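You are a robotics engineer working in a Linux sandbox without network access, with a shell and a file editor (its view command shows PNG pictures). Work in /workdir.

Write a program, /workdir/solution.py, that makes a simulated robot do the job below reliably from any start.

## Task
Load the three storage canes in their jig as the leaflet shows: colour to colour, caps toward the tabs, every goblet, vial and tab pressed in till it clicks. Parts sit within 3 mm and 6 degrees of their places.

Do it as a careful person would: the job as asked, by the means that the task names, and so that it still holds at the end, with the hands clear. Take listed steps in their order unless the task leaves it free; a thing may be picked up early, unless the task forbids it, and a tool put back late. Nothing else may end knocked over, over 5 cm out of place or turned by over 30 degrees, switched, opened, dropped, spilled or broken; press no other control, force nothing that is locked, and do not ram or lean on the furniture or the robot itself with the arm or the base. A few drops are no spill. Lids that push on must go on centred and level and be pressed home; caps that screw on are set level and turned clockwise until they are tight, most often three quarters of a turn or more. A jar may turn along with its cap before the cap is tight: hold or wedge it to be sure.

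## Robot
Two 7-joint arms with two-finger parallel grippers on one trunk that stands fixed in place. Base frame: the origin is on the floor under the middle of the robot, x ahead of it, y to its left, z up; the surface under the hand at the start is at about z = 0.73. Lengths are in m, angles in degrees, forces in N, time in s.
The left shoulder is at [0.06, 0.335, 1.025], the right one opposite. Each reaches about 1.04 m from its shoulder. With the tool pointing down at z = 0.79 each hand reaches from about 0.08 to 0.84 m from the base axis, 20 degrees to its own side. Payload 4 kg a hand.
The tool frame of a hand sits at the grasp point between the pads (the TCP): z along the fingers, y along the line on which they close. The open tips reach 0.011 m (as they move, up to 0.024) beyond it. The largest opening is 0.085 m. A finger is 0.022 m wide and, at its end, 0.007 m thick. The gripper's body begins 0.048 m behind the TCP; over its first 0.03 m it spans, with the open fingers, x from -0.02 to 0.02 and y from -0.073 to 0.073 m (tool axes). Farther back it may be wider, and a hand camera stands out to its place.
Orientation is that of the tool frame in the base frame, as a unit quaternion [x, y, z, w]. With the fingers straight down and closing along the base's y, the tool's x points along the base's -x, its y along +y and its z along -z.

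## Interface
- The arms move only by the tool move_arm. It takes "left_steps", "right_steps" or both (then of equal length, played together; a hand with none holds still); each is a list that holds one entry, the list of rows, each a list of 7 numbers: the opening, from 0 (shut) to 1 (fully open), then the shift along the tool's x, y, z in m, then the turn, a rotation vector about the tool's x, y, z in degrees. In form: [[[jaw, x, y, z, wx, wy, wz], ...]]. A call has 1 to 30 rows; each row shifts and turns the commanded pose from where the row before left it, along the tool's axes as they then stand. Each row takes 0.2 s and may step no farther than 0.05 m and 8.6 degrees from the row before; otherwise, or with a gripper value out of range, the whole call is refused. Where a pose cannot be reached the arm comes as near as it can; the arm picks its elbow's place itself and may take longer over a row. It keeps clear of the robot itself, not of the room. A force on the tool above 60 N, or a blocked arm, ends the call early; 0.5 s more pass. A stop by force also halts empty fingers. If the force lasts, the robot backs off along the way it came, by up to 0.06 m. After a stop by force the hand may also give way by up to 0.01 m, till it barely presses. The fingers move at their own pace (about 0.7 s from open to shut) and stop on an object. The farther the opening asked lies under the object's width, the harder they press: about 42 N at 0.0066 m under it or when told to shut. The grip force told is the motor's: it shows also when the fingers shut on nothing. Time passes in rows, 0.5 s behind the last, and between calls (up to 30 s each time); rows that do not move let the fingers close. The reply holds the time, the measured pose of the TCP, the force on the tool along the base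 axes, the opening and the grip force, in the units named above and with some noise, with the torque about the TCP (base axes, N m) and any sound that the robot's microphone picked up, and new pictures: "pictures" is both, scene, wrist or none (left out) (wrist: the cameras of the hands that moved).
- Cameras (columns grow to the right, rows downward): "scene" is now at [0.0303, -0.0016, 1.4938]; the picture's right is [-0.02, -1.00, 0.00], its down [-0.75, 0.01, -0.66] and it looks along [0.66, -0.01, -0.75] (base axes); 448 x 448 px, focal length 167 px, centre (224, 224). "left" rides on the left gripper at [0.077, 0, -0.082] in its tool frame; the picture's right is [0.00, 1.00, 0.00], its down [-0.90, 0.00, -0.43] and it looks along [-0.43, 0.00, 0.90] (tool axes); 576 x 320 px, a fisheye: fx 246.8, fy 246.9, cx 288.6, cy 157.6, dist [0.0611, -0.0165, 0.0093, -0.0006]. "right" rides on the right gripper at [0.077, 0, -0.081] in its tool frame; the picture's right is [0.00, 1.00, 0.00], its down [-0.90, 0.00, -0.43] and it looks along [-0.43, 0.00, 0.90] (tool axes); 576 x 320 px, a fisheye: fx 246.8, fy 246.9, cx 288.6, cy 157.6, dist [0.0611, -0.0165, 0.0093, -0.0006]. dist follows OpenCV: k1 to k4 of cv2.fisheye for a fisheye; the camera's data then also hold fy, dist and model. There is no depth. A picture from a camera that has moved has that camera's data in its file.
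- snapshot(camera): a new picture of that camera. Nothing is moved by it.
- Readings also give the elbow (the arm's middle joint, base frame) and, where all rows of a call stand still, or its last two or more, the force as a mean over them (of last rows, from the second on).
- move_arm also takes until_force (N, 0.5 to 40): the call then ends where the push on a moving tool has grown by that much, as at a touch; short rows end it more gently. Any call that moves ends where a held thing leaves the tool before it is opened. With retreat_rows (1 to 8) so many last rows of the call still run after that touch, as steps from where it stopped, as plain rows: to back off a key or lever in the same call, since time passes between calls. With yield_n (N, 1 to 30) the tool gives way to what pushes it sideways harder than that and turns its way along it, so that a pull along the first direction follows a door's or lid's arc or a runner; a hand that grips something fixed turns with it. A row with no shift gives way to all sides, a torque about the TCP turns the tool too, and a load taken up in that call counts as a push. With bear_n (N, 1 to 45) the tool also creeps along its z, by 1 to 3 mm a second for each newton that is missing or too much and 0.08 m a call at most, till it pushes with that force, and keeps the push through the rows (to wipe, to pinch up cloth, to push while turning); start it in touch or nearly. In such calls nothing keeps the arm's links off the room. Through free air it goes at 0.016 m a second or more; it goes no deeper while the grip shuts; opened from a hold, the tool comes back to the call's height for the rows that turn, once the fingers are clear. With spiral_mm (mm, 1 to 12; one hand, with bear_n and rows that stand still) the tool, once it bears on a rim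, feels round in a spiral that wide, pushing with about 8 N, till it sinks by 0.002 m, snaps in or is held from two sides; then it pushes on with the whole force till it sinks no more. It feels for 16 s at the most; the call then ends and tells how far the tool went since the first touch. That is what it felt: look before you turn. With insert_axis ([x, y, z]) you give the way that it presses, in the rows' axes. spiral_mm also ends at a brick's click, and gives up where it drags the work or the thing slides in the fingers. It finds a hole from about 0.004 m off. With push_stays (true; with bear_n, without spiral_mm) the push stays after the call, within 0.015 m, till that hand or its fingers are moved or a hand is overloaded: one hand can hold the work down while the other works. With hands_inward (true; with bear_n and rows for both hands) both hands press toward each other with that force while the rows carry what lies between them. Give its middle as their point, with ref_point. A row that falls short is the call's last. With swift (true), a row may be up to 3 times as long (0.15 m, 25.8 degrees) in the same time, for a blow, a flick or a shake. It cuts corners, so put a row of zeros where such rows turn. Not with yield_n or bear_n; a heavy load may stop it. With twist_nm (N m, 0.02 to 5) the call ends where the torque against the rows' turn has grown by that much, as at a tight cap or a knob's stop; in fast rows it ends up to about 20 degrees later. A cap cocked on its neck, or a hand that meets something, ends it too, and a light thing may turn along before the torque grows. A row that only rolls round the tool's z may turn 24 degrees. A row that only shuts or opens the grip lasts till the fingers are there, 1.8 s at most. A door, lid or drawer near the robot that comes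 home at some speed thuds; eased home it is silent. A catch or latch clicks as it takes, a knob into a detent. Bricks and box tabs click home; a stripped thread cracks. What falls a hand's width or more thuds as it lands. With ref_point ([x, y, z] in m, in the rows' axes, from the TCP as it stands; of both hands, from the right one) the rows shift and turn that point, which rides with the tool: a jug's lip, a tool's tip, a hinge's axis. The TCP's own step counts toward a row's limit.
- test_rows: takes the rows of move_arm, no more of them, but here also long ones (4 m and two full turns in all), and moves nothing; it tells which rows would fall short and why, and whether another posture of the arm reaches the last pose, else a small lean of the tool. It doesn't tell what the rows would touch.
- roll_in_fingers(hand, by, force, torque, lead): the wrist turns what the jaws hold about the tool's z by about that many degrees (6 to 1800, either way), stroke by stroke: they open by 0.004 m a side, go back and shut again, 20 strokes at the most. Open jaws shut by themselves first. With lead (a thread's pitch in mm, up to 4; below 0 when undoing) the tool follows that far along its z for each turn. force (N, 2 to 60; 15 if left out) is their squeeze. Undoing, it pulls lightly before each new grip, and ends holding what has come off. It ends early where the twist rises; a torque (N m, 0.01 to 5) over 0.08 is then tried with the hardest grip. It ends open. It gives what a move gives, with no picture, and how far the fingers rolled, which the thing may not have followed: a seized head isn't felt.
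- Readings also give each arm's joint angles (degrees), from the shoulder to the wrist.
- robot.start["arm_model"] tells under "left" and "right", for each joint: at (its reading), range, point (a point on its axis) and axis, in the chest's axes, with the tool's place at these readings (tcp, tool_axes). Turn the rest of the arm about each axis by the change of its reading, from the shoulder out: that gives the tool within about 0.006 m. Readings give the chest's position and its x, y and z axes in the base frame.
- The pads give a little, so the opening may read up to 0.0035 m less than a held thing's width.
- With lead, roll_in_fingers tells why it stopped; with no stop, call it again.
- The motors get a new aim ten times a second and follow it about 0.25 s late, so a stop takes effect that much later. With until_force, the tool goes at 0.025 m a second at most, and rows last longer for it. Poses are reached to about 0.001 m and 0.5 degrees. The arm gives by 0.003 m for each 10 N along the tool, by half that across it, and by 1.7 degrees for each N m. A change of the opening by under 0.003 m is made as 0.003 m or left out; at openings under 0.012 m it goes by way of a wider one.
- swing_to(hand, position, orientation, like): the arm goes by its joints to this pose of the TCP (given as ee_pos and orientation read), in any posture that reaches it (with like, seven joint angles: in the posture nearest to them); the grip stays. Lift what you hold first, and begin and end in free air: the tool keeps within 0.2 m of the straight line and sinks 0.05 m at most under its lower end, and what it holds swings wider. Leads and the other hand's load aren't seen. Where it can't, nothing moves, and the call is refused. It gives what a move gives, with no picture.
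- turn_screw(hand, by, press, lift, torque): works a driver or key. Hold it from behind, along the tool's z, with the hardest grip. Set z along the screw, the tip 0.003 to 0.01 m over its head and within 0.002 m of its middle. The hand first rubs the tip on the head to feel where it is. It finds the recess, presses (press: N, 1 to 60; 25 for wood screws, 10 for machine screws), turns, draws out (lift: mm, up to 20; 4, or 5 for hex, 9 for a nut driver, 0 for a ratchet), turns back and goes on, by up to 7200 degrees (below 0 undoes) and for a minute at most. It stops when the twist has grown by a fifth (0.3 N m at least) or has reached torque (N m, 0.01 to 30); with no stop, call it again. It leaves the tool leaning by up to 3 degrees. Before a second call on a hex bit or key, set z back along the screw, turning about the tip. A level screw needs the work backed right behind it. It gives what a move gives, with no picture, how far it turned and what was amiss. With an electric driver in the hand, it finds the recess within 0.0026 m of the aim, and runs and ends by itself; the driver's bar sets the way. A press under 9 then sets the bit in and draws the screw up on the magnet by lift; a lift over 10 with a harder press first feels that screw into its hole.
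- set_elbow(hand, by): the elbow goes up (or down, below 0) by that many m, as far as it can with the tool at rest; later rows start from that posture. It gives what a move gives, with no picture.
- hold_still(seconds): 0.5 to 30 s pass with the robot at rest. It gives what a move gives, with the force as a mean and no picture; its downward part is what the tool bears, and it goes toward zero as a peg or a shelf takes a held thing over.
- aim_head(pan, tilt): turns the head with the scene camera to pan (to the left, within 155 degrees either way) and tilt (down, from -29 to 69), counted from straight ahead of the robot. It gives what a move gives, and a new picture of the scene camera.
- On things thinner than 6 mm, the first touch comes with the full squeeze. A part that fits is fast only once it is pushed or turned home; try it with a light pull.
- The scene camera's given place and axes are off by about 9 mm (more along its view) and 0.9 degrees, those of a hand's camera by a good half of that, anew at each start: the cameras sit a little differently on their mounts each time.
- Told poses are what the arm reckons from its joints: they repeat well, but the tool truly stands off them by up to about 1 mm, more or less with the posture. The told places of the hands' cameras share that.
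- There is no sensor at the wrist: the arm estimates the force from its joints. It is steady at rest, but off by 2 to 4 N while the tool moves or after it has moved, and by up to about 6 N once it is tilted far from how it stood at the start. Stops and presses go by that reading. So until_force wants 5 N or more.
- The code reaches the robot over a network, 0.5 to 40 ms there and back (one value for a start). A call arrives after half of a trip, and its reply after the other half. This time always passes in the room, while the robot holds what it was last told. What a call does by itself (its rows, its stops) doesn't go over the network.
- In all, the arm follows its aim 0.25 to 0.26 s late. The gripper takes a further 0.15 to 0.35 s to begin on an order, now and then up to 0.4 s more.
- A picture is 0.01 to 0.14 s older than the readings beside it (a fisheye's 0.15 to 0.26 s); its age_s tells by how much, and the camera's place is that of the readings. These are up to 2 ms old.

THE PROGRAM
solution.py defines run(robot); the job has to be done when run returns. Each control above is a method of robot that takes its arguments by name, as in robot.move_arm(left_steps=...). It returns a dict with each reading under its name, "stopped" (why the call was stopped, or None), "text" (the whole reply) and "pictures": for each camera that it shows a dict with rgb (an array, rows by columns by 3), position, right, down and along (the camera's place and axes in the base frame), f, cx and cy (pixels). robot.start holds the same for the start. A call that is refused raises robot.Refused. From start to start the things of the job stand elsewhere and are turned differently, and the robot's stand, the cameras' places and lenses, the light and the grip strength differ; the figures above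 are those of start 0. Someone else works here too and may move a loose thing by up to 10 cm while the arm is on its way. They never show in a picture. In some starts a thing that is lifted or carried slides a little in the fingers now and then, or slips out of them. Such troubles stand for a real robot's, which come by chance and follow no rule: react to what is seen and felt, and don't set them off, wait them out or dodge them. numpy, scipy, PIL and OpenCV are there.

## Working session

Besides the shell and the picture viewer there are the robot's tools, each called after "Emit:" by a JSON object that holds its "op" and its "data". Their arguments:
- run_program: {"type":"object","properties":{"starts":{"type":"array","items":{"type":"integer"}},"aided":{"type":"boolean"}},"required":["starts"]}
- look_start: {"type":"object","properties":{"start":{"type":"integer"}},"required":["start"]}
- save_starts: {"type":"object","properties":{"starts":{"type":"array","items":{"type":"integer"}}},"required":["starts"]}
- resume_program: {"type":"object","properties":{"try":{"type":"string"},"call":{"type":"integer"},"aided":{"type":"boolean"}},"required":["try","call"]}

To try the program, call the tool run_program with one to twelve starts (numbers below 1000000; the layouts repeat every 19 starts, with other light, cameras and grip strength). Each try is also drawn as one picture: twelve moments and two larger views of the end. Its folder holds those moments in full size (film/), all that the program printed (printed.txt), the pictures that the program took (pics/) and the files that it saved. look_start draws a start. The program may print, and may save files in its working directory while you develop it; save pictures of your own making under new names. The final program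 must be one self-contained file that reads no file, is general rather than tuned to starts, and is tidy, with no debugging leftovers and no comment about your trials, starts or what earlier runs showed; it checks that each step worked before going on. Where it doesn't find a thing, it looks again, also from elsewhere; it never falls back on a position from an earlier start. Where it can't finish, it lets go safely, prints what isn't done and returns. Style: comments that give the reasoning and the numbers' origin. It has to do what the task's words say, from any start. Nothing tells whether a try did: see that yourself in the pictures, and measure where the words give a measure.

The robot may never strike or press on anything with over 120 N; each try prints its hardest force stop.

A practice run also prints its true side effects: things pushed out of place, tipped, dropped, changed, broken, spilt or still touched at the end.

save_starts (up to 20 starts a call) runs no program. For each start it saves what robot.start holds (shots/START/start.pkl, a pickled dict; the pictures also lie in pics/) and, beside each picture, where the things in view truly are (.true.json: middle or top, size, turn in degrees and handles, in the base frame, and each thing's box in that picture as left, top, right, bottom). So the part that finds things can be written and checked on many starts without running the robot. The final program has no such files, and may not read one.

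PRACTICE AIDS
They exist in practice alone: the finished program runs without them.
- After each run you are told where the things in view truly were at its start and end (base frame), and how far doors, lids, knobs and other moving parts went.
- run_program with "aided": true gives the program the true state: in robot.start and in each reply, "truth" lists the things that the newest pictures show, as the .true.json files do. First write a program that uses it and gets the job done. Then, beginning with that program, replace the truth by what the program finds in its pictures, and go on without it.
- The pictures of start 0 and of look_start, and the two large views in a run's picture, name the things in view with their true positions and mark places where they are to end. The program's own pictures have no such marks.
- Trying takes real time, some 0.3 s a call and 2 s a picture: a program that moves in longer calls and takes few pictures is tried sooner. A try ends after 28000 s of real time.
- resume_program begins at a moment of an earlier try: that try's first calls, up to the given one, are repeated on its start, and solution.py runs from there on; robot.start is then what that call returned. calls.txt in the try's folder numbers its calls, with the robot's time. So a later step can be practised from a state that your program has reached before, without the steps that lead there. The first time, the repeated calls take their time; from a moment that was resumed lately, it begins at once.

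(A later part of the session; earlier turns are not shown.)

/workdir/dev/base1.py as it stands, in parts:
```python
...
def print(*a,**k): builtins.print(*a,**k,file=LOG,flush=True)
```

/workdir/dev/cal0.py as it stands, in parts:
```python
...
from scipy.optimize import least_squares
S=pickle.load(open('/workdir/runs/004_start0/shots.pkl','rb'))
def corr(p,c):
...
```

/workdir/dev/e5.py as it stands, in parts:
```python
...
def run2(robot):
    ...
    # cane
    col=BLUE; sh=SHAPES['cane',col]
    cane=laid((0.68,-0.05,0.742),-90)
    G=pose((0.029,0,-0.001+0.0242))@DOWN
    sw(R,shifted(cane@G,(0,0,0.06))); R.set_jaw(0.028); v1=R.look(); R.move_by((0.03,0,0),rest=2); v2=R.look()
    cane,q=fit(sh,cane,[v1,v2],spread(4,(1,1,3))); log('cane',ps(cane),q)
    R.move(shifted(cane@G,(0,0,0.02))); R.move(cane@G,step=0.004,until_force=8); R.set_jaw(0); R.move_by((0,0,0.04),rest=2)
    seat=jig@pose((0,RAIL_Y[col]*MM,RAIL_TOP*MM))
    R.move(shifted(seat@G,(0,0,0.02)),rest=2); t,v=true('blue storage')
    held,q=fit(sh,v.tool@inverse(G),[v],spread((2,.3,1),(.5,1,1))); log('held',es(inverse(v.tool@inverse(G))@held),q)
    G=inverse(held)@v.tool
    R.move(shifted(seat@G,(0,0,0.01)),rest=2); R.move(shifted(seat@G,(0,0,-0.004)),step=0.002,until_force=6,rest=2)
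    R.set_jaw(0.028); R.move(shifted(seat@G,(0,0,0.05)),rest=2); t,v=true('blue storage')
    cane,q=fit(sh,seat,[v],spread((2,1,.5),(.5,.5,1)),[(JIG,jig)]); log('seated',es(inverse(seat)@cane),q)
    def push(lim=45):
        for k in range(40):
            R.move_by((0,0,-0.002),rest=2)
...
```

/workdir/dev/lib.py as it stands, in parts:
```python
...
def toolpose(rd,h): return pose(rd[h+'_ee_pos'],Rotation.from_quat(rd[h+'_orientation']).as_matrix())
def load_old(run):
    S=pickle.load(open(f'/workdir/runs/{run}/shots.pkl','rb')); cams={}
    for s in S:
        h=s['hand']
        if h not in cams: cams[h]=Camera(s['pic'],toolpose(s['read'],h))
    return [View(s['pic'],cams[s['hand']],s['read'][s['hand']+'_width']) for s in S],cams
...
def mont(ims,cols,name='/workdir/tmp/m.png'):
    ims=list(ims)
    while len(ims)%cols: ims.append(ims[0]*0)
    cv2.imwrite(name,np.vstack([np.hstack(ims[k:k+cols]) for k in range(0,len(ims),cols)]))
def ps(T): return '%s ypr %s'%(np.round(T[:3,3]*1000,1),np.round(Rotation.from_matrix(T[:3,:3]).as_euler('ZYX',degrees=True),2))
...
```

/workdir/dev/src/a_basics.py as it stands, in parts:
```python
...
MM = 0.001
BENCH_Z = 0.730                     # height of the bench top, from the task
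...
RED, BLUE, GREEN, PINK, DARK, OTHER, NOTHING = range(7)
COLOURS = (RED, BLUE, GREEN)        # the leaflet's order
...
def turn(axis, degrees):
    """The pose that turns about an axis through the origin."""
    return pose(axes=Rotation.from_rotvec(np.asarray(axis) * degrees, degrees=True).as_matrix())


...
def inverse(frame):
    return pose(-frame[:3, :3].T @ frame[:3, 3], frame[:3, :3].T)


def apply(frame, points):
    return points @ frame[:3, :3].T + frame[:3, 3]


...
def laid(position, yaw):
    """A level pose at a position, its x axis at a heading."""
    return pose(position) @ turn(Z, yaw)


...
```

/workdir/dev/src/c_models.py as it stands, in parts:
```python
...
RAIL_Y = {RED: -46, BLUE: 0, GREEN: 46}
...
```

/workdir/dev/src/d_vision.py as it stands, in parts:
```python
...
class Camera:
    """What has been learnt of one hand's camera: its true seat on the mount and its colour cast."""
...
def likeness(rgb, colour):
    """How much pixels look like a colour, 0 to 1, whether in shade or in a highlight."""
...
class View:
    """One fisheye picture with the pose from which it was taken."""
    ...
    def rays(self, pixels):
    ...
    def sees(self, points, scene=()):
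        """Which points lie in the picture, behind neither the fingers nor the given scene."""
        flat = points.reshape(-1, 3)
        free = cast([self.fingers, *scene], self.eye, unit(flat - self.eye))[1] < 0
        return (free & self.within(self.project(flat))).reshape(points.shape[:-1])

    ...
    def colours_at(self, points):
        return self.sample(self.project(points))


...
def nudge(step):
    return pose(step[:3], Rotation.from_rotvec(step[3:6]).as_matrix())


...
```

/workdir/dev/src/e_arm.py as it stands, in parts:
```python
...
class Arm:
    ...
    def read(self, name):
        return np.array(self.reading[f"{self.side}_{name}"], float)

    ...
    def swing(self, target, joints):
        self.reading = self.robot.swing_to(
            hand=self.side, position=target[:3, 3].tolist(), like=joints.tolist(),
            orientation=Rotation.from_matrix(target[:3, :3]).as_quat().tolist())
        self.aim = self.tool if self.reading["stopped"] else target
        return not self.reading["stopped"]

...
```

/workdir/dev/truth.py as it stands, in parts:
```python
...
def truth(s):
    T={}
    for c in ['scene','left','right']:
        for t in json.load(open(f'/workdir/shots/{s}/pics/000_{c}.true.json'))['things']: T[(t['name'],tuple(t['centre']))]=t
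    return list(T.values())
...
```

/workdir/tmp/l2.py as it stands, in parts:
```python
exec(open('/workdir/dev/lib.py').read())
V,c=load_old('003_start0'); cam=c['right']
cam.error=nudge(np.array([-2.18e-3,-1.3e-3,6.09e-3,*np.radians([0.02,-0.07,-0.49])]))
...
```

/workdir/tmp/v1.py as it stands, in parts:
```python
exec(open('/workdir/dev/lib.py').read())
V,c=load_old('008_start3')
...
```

View /workdir/tmp/m.png

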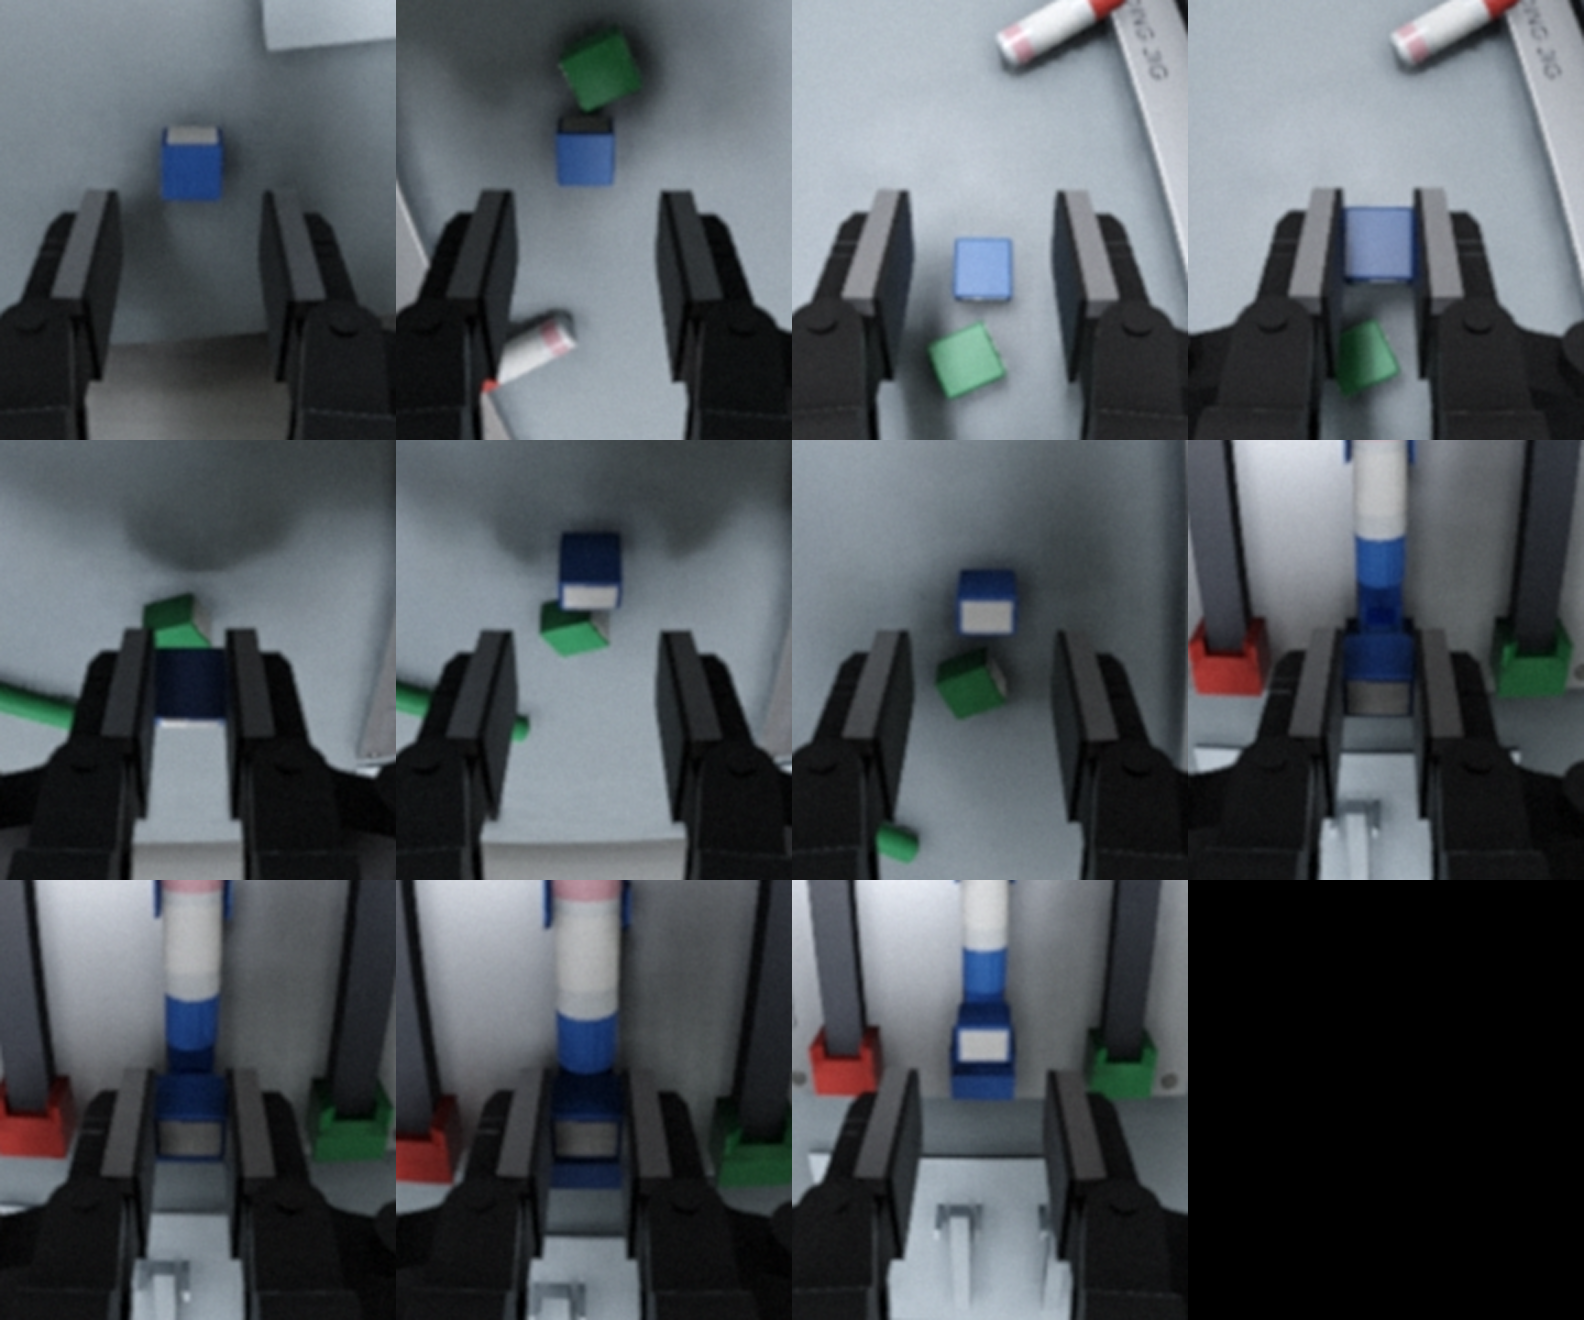

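```bash
cd /workdir; cat > dev/src/f_finding.py <<'E'


# ---------------------------------------------------------------- finding things

def level_grid(low, high, pitch, height):
    """Points of a level plane, indexed by x and then y."""
    x, y = np.meshgrid(np.arange(low[0], high[0], pitch), np.arange(low[1], high[1], pitch),
                       indexing="ij")
    return np.stack([x, y, np.full_like(x, height)], -1)


def find_jig(views):
    """The jig's rough pose from its six coloured blocks and three dark rails; None if unseen."""
    pitch = 4 * MM
    grid = level_grid((0.2, -0.7), (1.0, 0.7), pitch, BENCH_Z + 22 * MM)
    best, best_score = None, 0.6
    for view in views:
        rgb, seen = view.colours_at(grid), view.sees(grid)
        maps = {colour: cv2.blur(likeness(rgb, colour) * seen, (3, 3)) for colour in (*COLOURS, DARK)}
        for yaw in np.arange(-120, -59, 1.5):
            def shown(colour, x, y):
                dx, dy, _ = apply(turn(Z, yaw), np.array([x, y, 0]) * MM) / pitch
                return cv2.warpAffine(maps[colour], np.array([[1, 0, -dy], [0, 1, -dx]]),
                                      grid.shape[1::-1])
            blocks = sum(shown(colour, x, y) for colour, y in RAIL_Y.items() for x in (-150, 150))
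            rails = sum(shown(DARK, x, y) - shown(DARK, x, y - 23)
                        for y in RAIL_Y.values() for x in (-100, 0, 100))
            score = blocks / 6 + rails / 27
            at = np.unravel_index(score.argmax(), score.shape)
            if score[at] > best_score:
                best, best_score = laid((*grid[at][:2], BENCH_Z), yaw), score[at]
    return best
E
cat >> dev/lib.py <<'E'
sys.path.insert(0,'/workdir/dev'); from truth import truth
def start_views(s):
    st=pickle.load(open(f'/workdir/shots/{s}/start.pkl','rb'))
    return [View(st['pictures'][h],Camera(st['pictures'][h],toolpose(st,h)),0.085) for h in ('left','right')]
E
cat > tmp/f1.py <<'E'
exec(open('/workdir/dev/lib.py').read())
out={}
im=np.full((1000,1300,3),255,np.uint8)
def px(p): return (int(750-p[1]*1200),int(500-p[0]*1200))
for s in range(19):
    t0=time.time(); vs=start_views(s); js=[find_jig([v]) for v in vs]; j=find_jig(vs)
    canes=[(t['centre'][:2]) for t in truth(s) if 'blue storage' in t['name']]
    print(s,[ps(a) if a is not None else None for a in js],canes,round(time.time()-t0,1))
    out[s]=j
    for t in truth(s):
        p=np.array(t['centre'])-j[:3,3]; L=t['size'][0]/2; a=np.radians(t['yaw']); d=np.array([np.cos(a),np.sin(a),0])*L
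        col={'red':(0,0,255),'blue':(255,0,0),'green':(0,160,0)}[t['name'].split()[0]]
        cv2.line(im,px(p-d),px(p+d),col,2 if L<0.1 else 1); cv2.putText(im,str(s),px(p),0,0.35,(0,0,0),1)
for v in np.arange(-0.6,0.7,0.1):
    cv2.line(im,px((v,-0.5)),px((v,0.7)),(220,220,220),1); cv2.line(im,px((-0.5,v)),px((0.5,v)),(220,220,220),1); cv2.putText(im,'%.1f'%v,px((v,0.6)),0,0.5,(0,0,0),1); cv2.putText(im,'%.1f'%v,px((-0.4,v)),0,0.5,(0,0,0),1)
cv2.rectangle(im,px((-0.075,-0.172)),px((0.075,0.172)),(0,0,0),1); cv2.line(im,px((0.226,-0.208)),px((0.226,0.208)),(0,0,0),2)
cv2.imwrite('/workdir/tmp/m.png',im); pickle.dump(out,open('/workdir/tmp/jigs.pkl','wb'))
E
python3 tmp/f1.py
```

```text
0 ['[600. -56. 730.] ypr [-88.5   0.    0. ]', '[608. -44. 730.] ypr [-91.5   0.    0. ]'] [[0.73, -0.05]] 1.3
1 ['[ 604. -144.  730.] ypr [-88.5   0.    0. ]', '[ 604. -148.  730.] ypr [-90.   0.   0.]'] [[0.72, -0.244]] 1.3
2 ['[560. -48. 730.] ypr [-88.5   0.    0. ]', '[556. -48. 730.] ypr [-91.5   0.    0. ]'] [[0.68, -0.05]] 1.3
3 ['[556. -52. 730.] ypr [-90.   0.   0.]', '[552. -48. 730.] ypr [-90.   0.   0.]'] [[0.68, -0.05]] 1.3
4 ['[ 560. -156.  730.] ypr [-91.5   0.    0. ]', '[ 540. -148.  730.] ypr [-90.   0.   0.]'] [[0.68, -0.15]] 1.3
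5 ['[ 608. -152.  730.] ypr [-90.   0.   0.]', '[ 592. -156.  730.] ypr [-90.   0.   0.]'] [[0.73, -0.15]] 1.3
6 ['[596. -52. 730.] ypr [-90.   0.   0.]', '[604. -44. 730.] ypr [-91.5   0.    0. ]'] [[0.73, -0.05]] 1.3
7 ['[ 556. -108.  730.] ypr [-90.   0.   0.]', '[ 556. -100.  730.] ypr [-90.   0.   0.]'] [[0.68, -0.1]] 1.3
8 ['[604. -52. 730.] ypr [-90.   0.   0.]', '[600. -56. 730.] ypr [-90.   0.   0.]'] [[0.73, -0.05]] 1.3
9 ['[600. -52. 730.] ypr [-90.   0.   0.]', '[604. -48. 730.] ypr [-90.   0.   0.]'] [[0.724, -0.066]] 1.4
10 ['[552. -52. 730.] ypr [-90.   0.   0.]', '[552. -48. 730.] ypr [-90.   0.   0.]'] [[0.651, -0.059]] 1.3
11 ['[ 548. -104.  730.] ypr [-90.   0.   0.]', '[ 548. -104.  730.] ypr [-90.   0.   0.]'] [[0.664, -0.082]] 1.4
12 ['[556. -56. 730.] ypr [-90.   0.   0.]', '[548. -48. 730.] ypr [-90.   0.   0.]'] [[0.68, -0.05]] 1.3
13 ['[ 600. -100.  730.] ypr [-90.   0.   0.]', '[ 600. -104.  730.] ypr [-90.   0.   0.]'] [[0.719, -0.099]] 1.4
14 ['[608. -44. 730.] ypr [-90.   0.   0.]', '[604. -56. 730.] ypr [-88.5   0.    0. ]'] [[0.73, -0.05]] 1.3
15 ['[ 648. -100.  730.] ypr [-88.5   0.    0. ]', '[ 648. -104.  730.] ypr [-90.   0.   0.]'] [[0.78, -0.1]] 1.3
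16 ['[568. -48. 730.] ypr [-88.5   0.    0. ]', '[548. -48. 730.] ypr [-90.   0.   0.]'] [[0.68, -0.05]] 1.3
17 ['[ 552. -100.  730.] ypr [-90.   0.   0.]', '[552. -96. 730.] ypr [-90.   0.   0.]'] [[0.665, -0.09]] 1.3
18 ['[600. -56. 730.] ypr [-90.   0.   0.]', '[600. -48. 730.] ypr [-90.   0.   0.]'] [[0.699, -0.091]] 1.3
```

View /workdir/tmp/m.png

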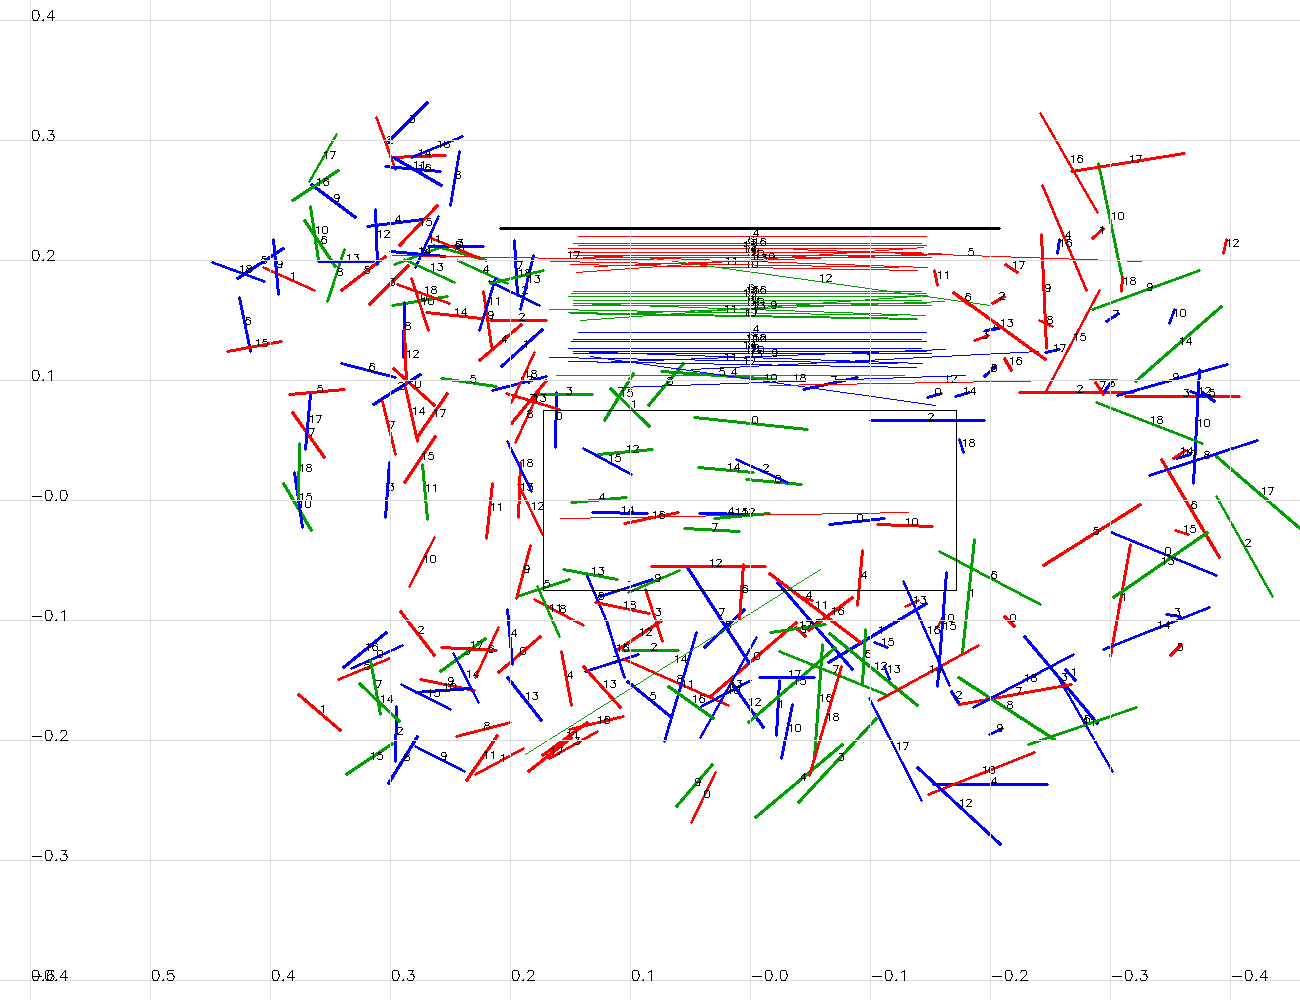

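```bash
cd /workdir; cat > tmp/f2.py <<'E'
exec(open('/workdir/dev/lib.py').read())
J=pickle.load(open('/workdir/tmp/jigs.pkl','rb'))
ims=[]
for s in (0,17,2,4,15,12):
    v=start_views(s)[1]; j=np.round(J[s][:3,3]/0.05-[0.2,0,0])*0.05+[0.01,0,0]; j[2]=0
    g=level_grid((j[0]-0.45,j[1]-0.65),(j[0]+0.5,j[1]+0.3),0.0016,BENCH_Z)[::-1,::-1]
    im=np.clip(v.colours_at(g)*1.2,0,255).astype(np.uint8)[:,:,::-1].copy()
    def px(x,y): return (int((0.3-y)/0.0016),int((0.5-x)/0.0016))
    for y in (-0.4,-0.45,-0.5): cv2.line(im,px(-0.45,y),px(0.5,y),(0,255,255),1)
    for x in (-0.3,-0.35,0.35,0.4): cv2.line(im,px(x,-0.65),px(x,0.3),(0,255,255),1)
    cv2.putText(im,f'{s} {j[:2]}',(5,20),0,0.6,(0,0,255),2); ims.append(im[:590,:590])
mont(ims,3)
E
python3 tmp/f2.py
```

```text
(no output)
```

View /workdir/tmp/m.png

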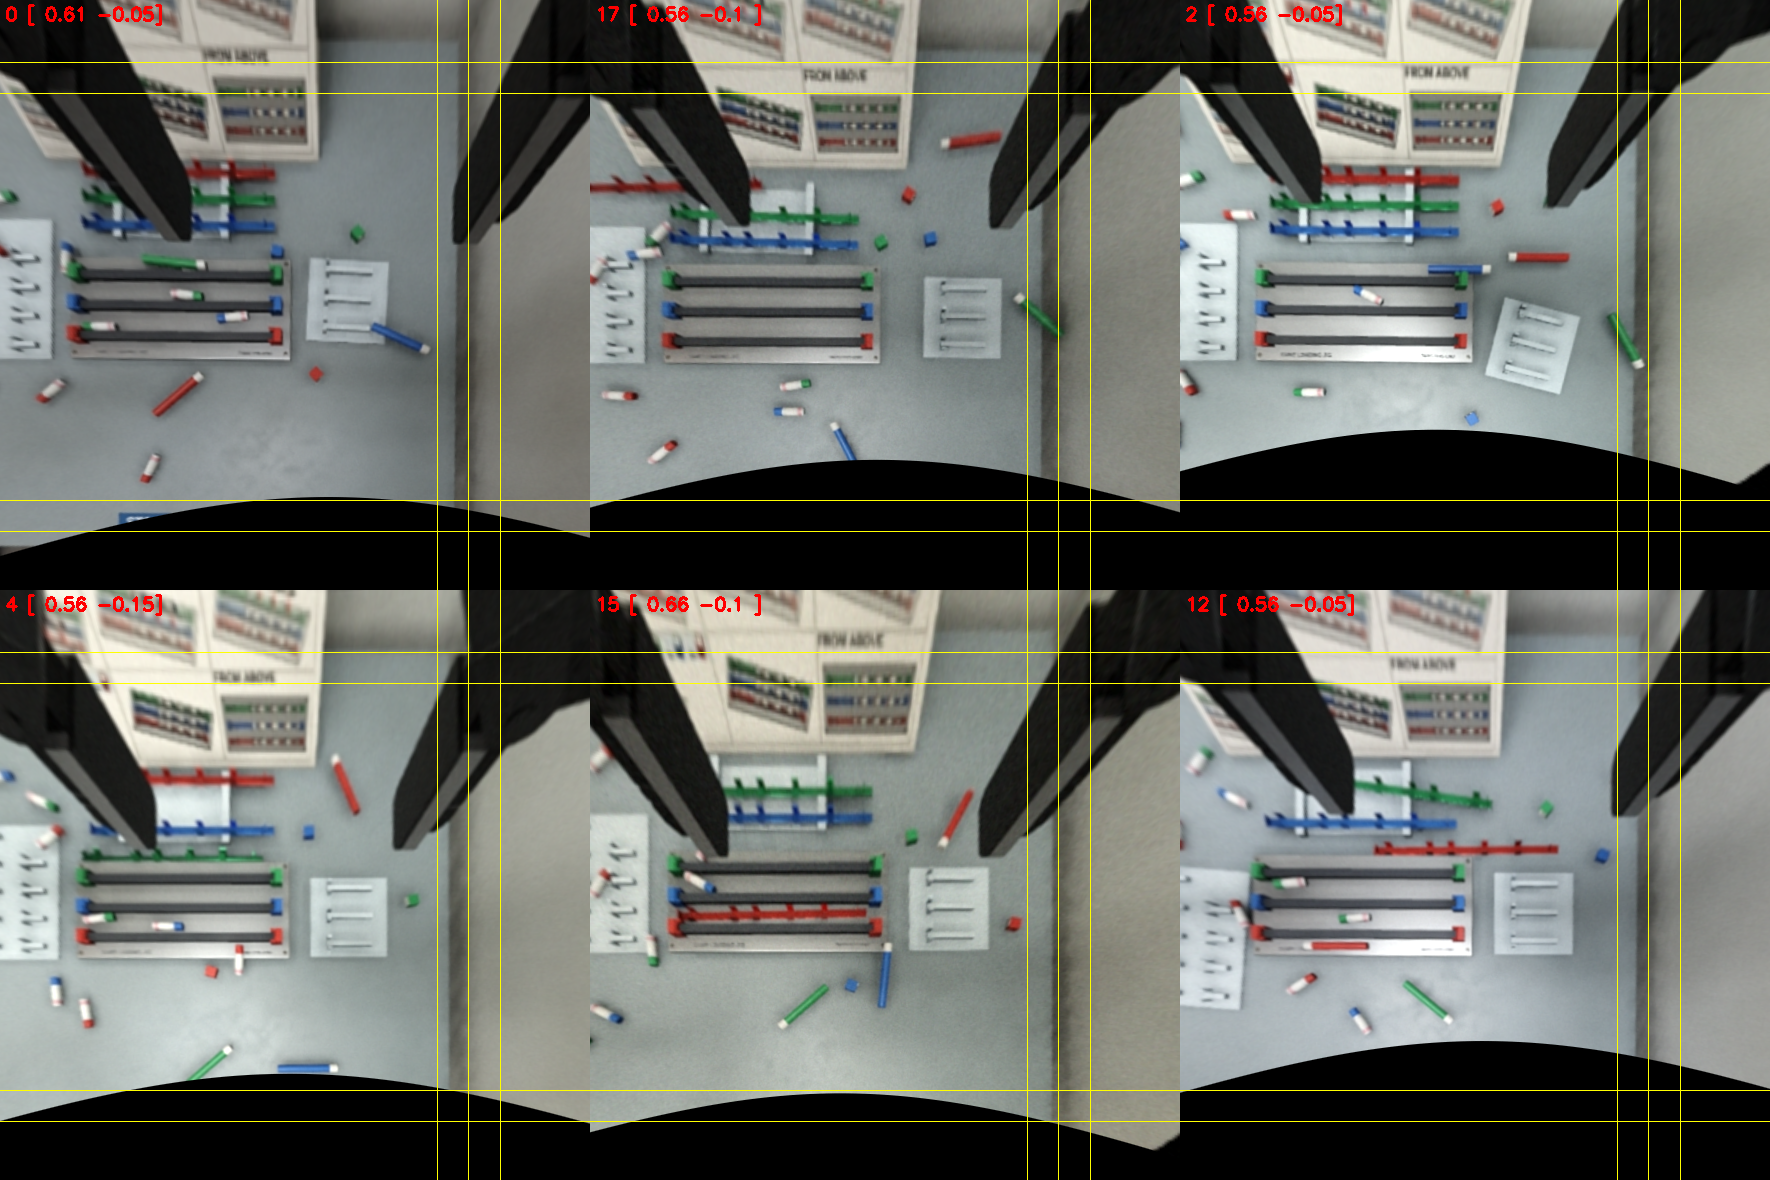

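```bash
cd /workdir; cat > tmp/f3.py <<'E'
exec(open('/workdir/dev/lib.py').read())
J=pickle.load(open('/workdir/tmp/jigs.pkl','rb'))
ims=[]
for s in (0,17,2,4,15,5):
    p=pickle.load(open(f'/workdir/shots/{s}/start.pkl','rb'))['pictures']['scene']; j=np.round(J[s][:3,3]/0.05-[0.2,0,0])*0.05+[0.01,0,0]; j[2]=0
    g=level_grid((-0.3,j[1]-0.8),(0.7,j[1]+0.2),0.002,0)[::-1,::-1]
    L=(g-p['position'])@np.array([p['right'],p['down'],p['along']]).T
    uv=L[...,:2]/L[...,2:]*p['f']+[p['cx'],p['cy']]
    im=cv2.remap(p['rgb'],uv.astype(np.float32),None,cv2.INTER_CUBIC); im=np.clip(im*1.6,0,255).astype(np.uint8)[:,:,::-1].copy()
    def px(x,y): return (int((0.2-y)/0.002),int((0.7-x)/0.002))
    for y in (-0.45,-0.5,-0.55): cv2.line(im,px(-0.3,y),px(-0.1,y),(0,255,255),1); cv2.line(im,px(0.4,y),px(0.7,y),(0,255,255),1)
    cv2.putText(im,f'{s} {j[:2]}',(5,20),0,0.6,(0,0,255),2); ims.append(im[:499,:499])
mont(ims,3)
E
python3 tmp/f3.py; grep -n "stop" runs/004_start0/printed.txt | cut -c1-400 | head; grep -n -B2 -A2 "stopped" runs/004_start0/printed.txt | cut -c1-300 | head -20
```

```text
62:stopped stopped in row 7 (right hand): the arm was blocked (upper arm on something outside); the commanded pose is now the measured one
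64:stopped stopped in row 3 (right hand): the arm was blocked (upper arm on something outside); the commanded pose is now the measured one
66:stopped stopped in row 4 (right hand): the arm was blocked (upper arm on something outside); the commanded pose is now the measured one
69:stopped stopped in row 9 (right hand): the arm was blocked (upper arm on something outside); the commanded pose is now the measured one
71:stopped stopped in row 4 (right hand): the arm was blocked (upper arm on something outside); the commanded pose is now the measured one
74:stopped stopped in row 6 (right hand): the arm was blocked (upper arm on something outside); the commanded pose is now the measured one
60-right go [ 0.73 -0.19  0.78] err [-0.3  2.7  1.5] ang 0.35 F [-1.0, -0.2, 0.8] J [-15.8, 74.3, -33.7, 47.4, -8.7, 65.2, -81.5] t 103.0
61-right go [ 0.55 -0.2   0.85] err [ 0.7 -3.7  0.8] ang 0.65 F [-0.8, 0.6, -1.6] J [7.3, 39.0, -11.8, 89.9, 10.1, 52.1, -113.1] t 105.9
62:stopped stopped in row 7 (right hand): the arm was blocked (upper arm on something outside); the commanded pose is now the measured one
63-right go [ 0.507 -0.255  0.775] err [ 6.1 21.1 10.2] ang 8.13 F [0.1, 0.1, 1.1] J [-21.0, 41.5, -28.4, 121.8, -15.2, 3.1, -111.3] t 109.8
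64:stopped stopped in row 3 (right hand): the arm was blocked (upper arm on something outside); the commanded pose is now the measured one
65-right go [ 0.507 -0.255  0.775] err [ 7.  33.7 10.2] ang 77.8 F [0.8, -0.2, -0.1] J [-20.6, 42.3, -29.2, 120.0, -13.1, 5.8, -108.4] t 112.6
66:stopped stopped in row 4 (right hand): the arm was blocked (upper arm on something outside); the commanded pose is now the measured one
67-right go [ 0.507 -0.26   0.775] err [ 7.5 45.2 17.8] ang 151.38 F [-1.1, 0.3, 0.6] J [-21.0, 42.9, -29.2, 114.0, -12.1, 17.3, -93.8] t 115.6
68-right go [ 0.5 -0.2  0.9] err [ 0.2  0.4 -0.2] ang 0.23 F [-0.2, 0.4, -1.0] J [-10.2, 35.7, -41.5, 95.7, 26.7, 58.8, -40.0] t 120.0
69:stopped stopped in row 9 (right hand): the arm was blocked (upper arm on something outside); the commanded pose is now the measured one
70-right go [ 0.5 -0.2  1. ] err [ -2.5  14.  -42.2] ang 46.06 F [0.4, -0.1, 0.1] J [-23.0, 37.8, -39.1, 86.8, -6.6, 68.5, -54.2] t 124.1
71:stopped stopped in row 4 (right hand): the arm was blocked (upper arm on something outside); the commanded pose is now the measured one
72-right go [ 0.7  -0.3   0.95] err [-161.6  103.3   17.2] ang 52.79 F [-1.2, -0.1, -1.1] J [-22.7, 38.7, -32.8, 82.6, -14.2, 68.8, -55.5] t 127.1
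73-left go [0.5  0.12 0.95] err [ 0.1 -0.4  0.4] ang 0.34 F [-0.6, 0.3, -0.3] J [38.3, 29.5, 20.4, 86.7, -11.0, 65.9, -16.1] t 131.1
74:stopped stopped in row 6 (right hand): the arm was blocked (upper arm on something outside); the commanded pose is now the measured one
75-right go [ 0.5  -0.02  1.02] err [-2.9 -1.7  2.6] ang 4.56 F [-0.7, 0.3, -0.2] J [-22.6, 38.6, -41.7, 101.4, -51.6, 49.5, -60.3] t 133.9
76-grip 0.03 0.0303 0.0
```

View /workdir/tmp/m.png

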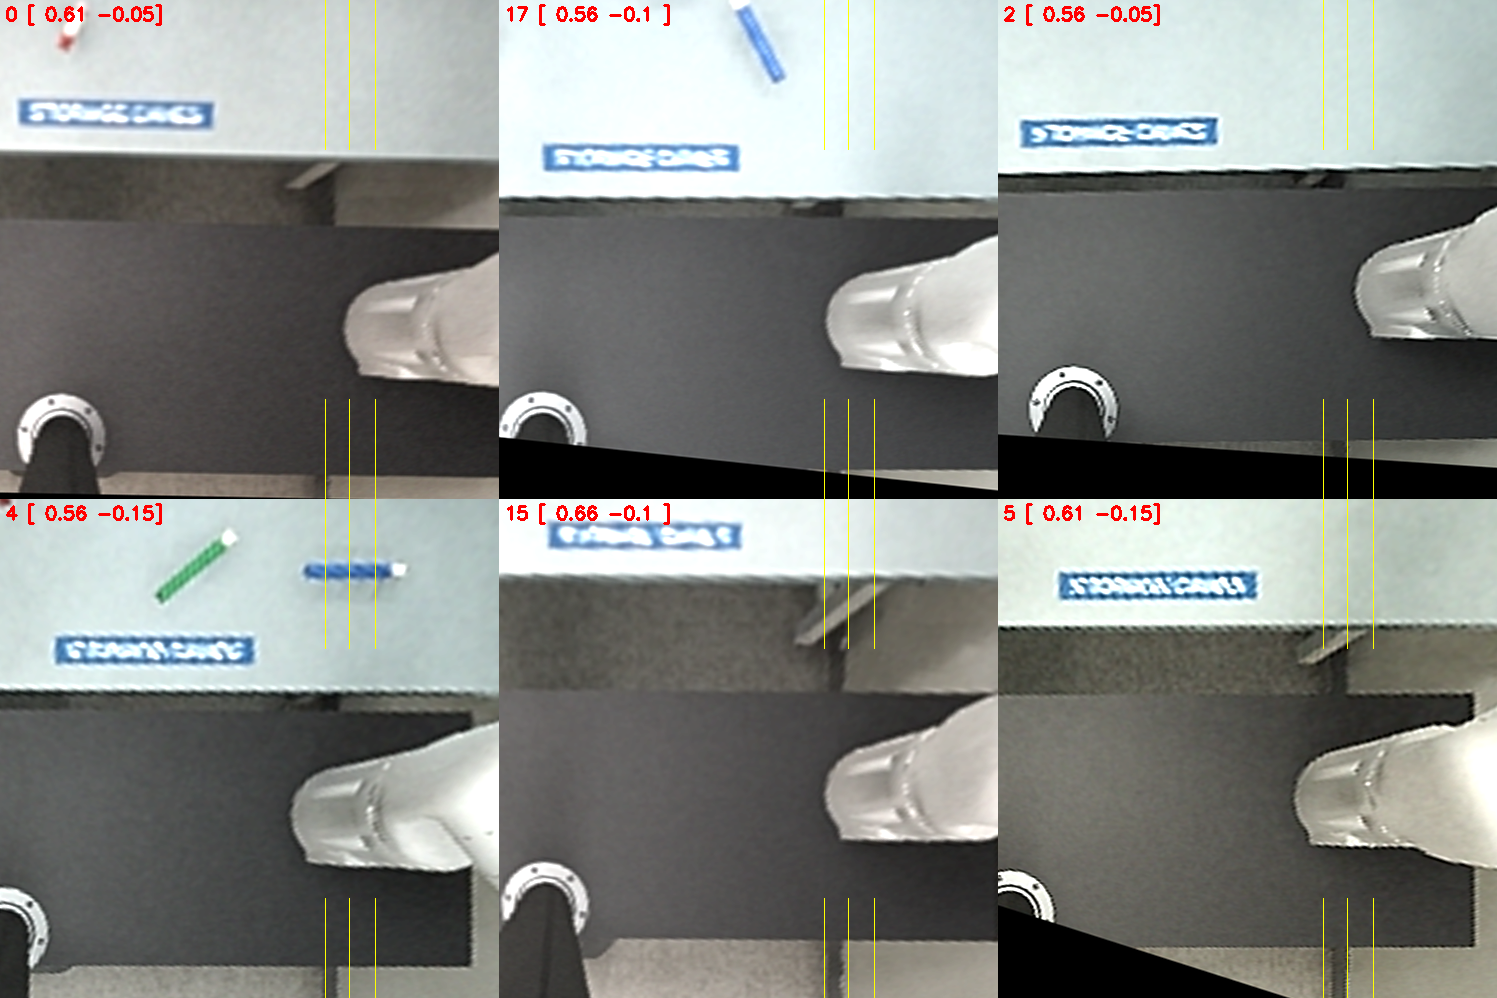

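```bash
cd /workdir; cat > tmp/f2.py <<'E'
exec(open('/workdir/dev/lib.py').read())
J=pickle.load(open('/workdir/tmp/jigs.pkl','rb'))
ims=[]
for s in (1,5,9,18,15,7):
    v=start_views(s)[0]; j=np.round(J[s][:3,3]/0.05-[0.2,0,0])*0.05+[0.01,0,0]; j[2]=0
    g=level_grid((j[0]-0.4,j[1]+0.05),(j[0]+0.45,j[1]+0.85),0.0013,BENCH_Z)[::-1,::-1]
    im=np.clip(v.colours_at(g)*1.2,0,255).astype(np.uint8)[:,:,::-1].copy()
    def px(x,y): return (int((0.85-y)/0.0013),int((0.45-x)/0.0013))
    for y in (0.2,0.5,0.6): cv2.line(im,px(-0.45,y),px(0.5,y),(0,255,255),1)
    for x in (-0.3,0.226): cv2.line(im,px(x,-0.65),px(x,0.9),(0,255,255),1)
    cv2.putText(im,f'{s} {j[:2]}',(5,20),0,0.6,(0,0,255),2); ims.append(im[:620,:610])
mont(ims,3)
V,c=load_old('003_start0'); cam=c['right']
cam.error=nudge(np.array([-2.18e-3,-1.3e-3,6.09e-3,*np.radians([0.02,-0.07,-0.49])]))
sift=cv2.SIFT_create(); F=[]
for v in V[:10]:
    k,d=sift.detectAndCompute(cv2.resize(cv2.cvtColor(v.picture['rgb'],cv2.COLOR_RGB2GRAY),None,fx=2,fy=2,interpolation=cv2.INTER_CUBIC),None); F.append(((np.array([a.pt for a in k])+0.5)/2-0.5,d))
P=[]
for i in range(10):
    for j in range(i):
        for a,b in cv2.BFMatcher().knnMatch(F[i][1],F[j][1],k=2):
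            if a.distance<0.6*b.distance:
                r1=V[i].rays(F[i][0][a.queryIdx]); r2=V[j].rays(F[j][0][a.trainIdx]); t=np.linalg.lstsq(np.c_[r1,-r2],V[j].eye-V[i].eye,rcond=None)[0]
                p1=V[i].eye+t[0]*r1;p2=V[j].eye+t[1]*r2
                if np.linalg.norm(p1-p2)<0.0015 and t.min()>0.05 and r1@r2<0.98: P.append((p1+p2)/2)
P=np.array(P); Q=P[(P[:,2]>0.77)&(np.abs(P[:,1]+0.05)<0.22)&(P[:,0]>0.8)&(P[:,0]<1.05)]
for k in range(5):
    c=np.polyfit(Q[:,2]-0.73,Q[:,0],1); r=np.abs(np.polyval(c,Q[:,2]-0.73)-Q[:,0]); Q=Q[r<max(0.002,2.5*np.median(r))]
print(len(Q),c,np.degrees(np.arctan(c[0])),Q.min(0),Q.max(0))
E
python3 tmp/f2.py
```

```text
983 [0.5462 0.8385] 28.641777196921367 [ 0.8539 -0.262   0.77  ] [0.9815 0.1556 0.9926]
```

View /workdir/tmp/m.png

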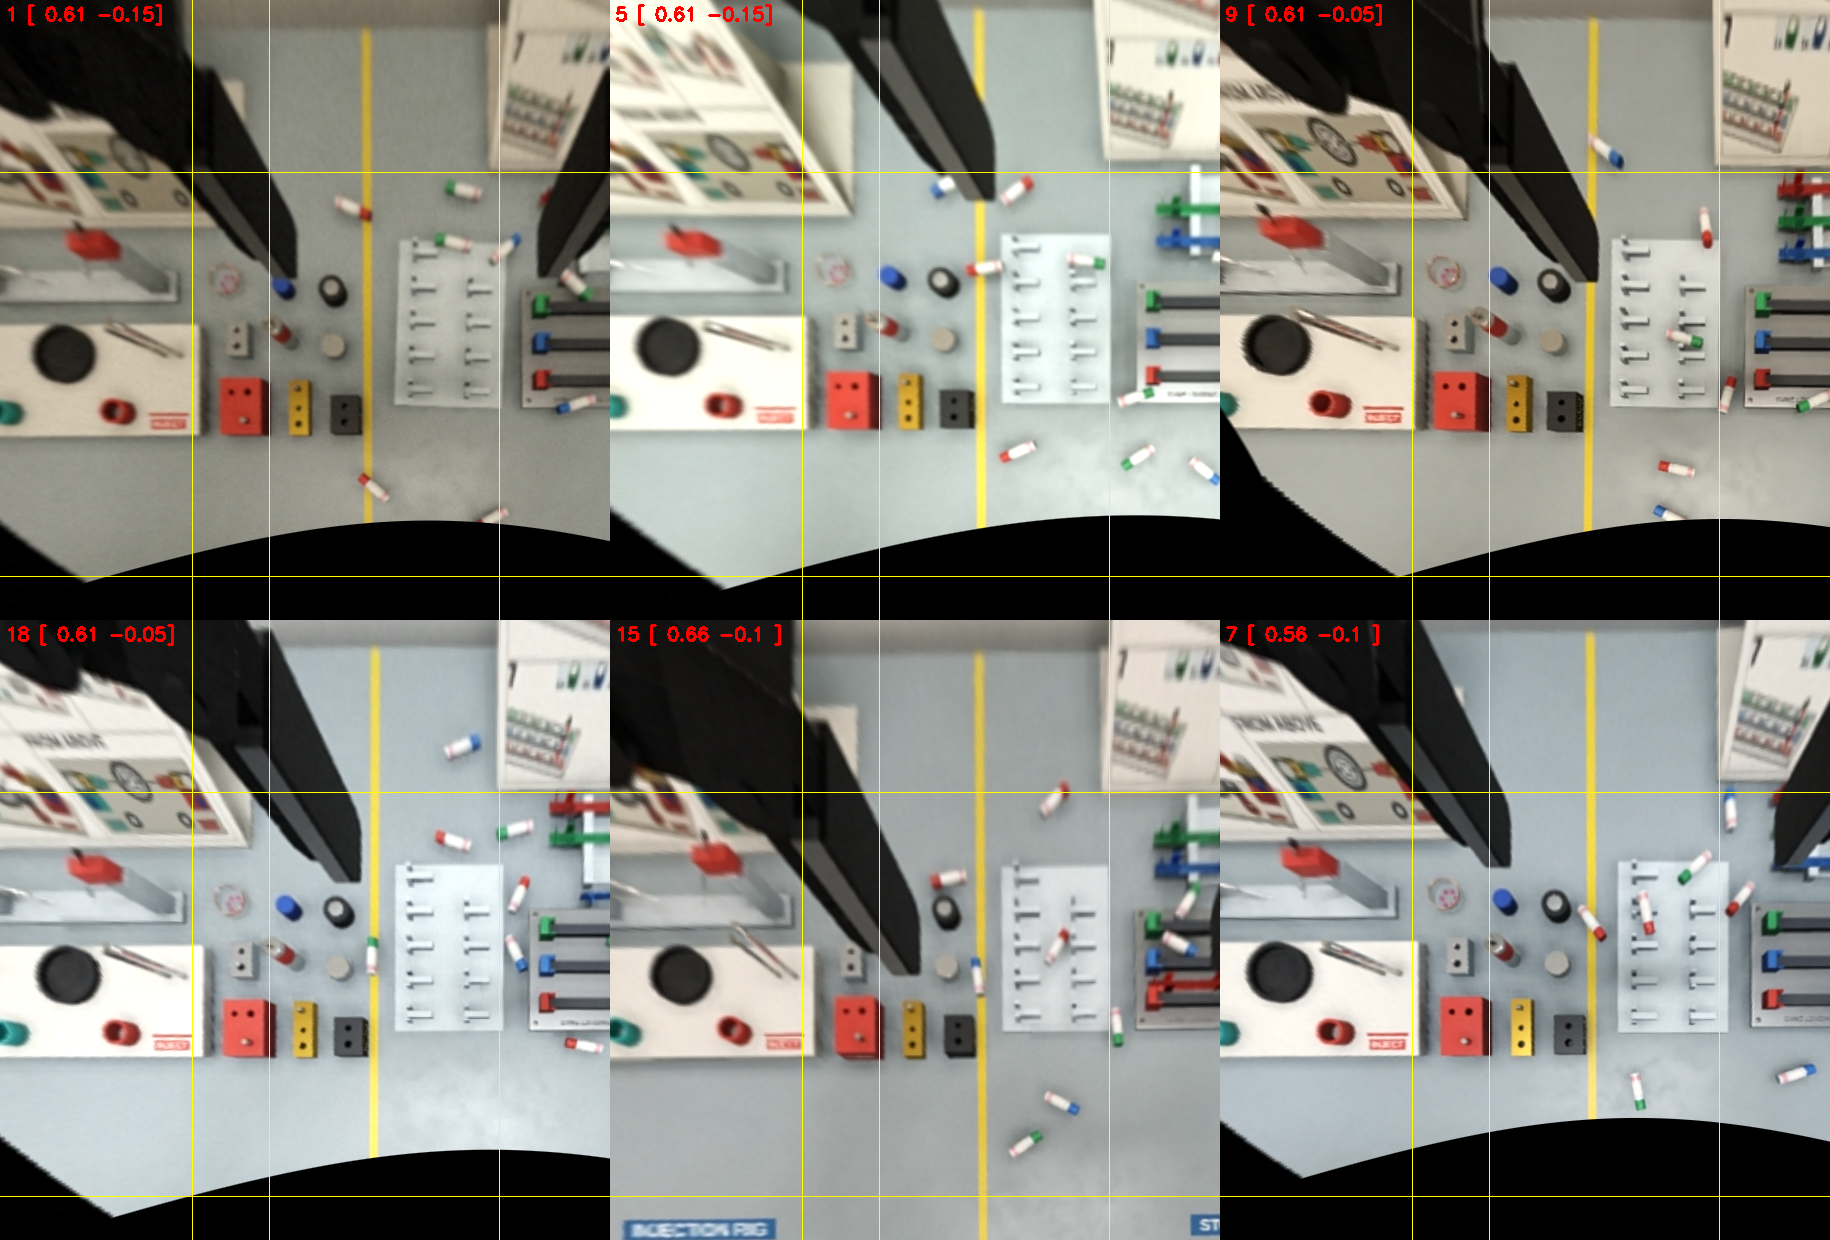

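```bash
cd /workdir; cat > tmp/g1.py <<'E'
exec(open('/workdir/dev/lib.py').read())
V,c=load_old('004_start0'); cam=c['right']
cam.error=nudge(np.array([-2.18e-3,-1.3e-3,6.09e-3,*np.radians([0.02,-0.07,-0.49])]))
S=pickle.load(open('/workdir/runs/004_start0/shots.pkl','rb'))
ims=[]
for i in (36,40):
    T=toolpose(S[i]['read'],'left'); print(ps(T),S[i]['read']['left_width'],apply(inverse(T),V[i].eye))
    y=np.arange(-0.085,0.085,0.0002); z=np.arange(-0.13,0.04,0.0002)
    P=np.stack([np.full((len(z),len(y)),-0.011),np.tile(y,(len(z),1)),np.tile(z[:,None],(1,len(y)))],-1)
    im=np.clip(255*(V[i].colours_at(apply(T,P))/255)**0.5,0,255).astype(np.uint8)[:,:,::-1].copy()
    for a in range(-80,81,10): cv2.line(im,(int((a+85)*5),820),(int((a+85)*5),850),(0,0,255),1); cv2.putText(im,str(a),(int((a+85)*5),815),0,0.35,(0,0,255),1)
    for a in range(-120,41,10): cv2.line(im,(0,int((a+130)*5)),(30,int((a+130)*5)),(0,0,255),1); cv2.putText(im,str(a),(32,int((a+130)*5)),0,0.35,(0,0,255),1)
    ims.append(im[:850,:850])
mont(ims,2)
E
python3 tmp/g1.py
```

```text
[499.2 120.4 949.6] ypr [ -90.      0.   -179.84] 0.0303 [ 0.2432 -0.0064 -0.0407]
[499.2 120.5 949.7] ypr [ -90.      0.   -179.84] 0.0123 [ 0.2433 -0.0064 -0.0406]
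```

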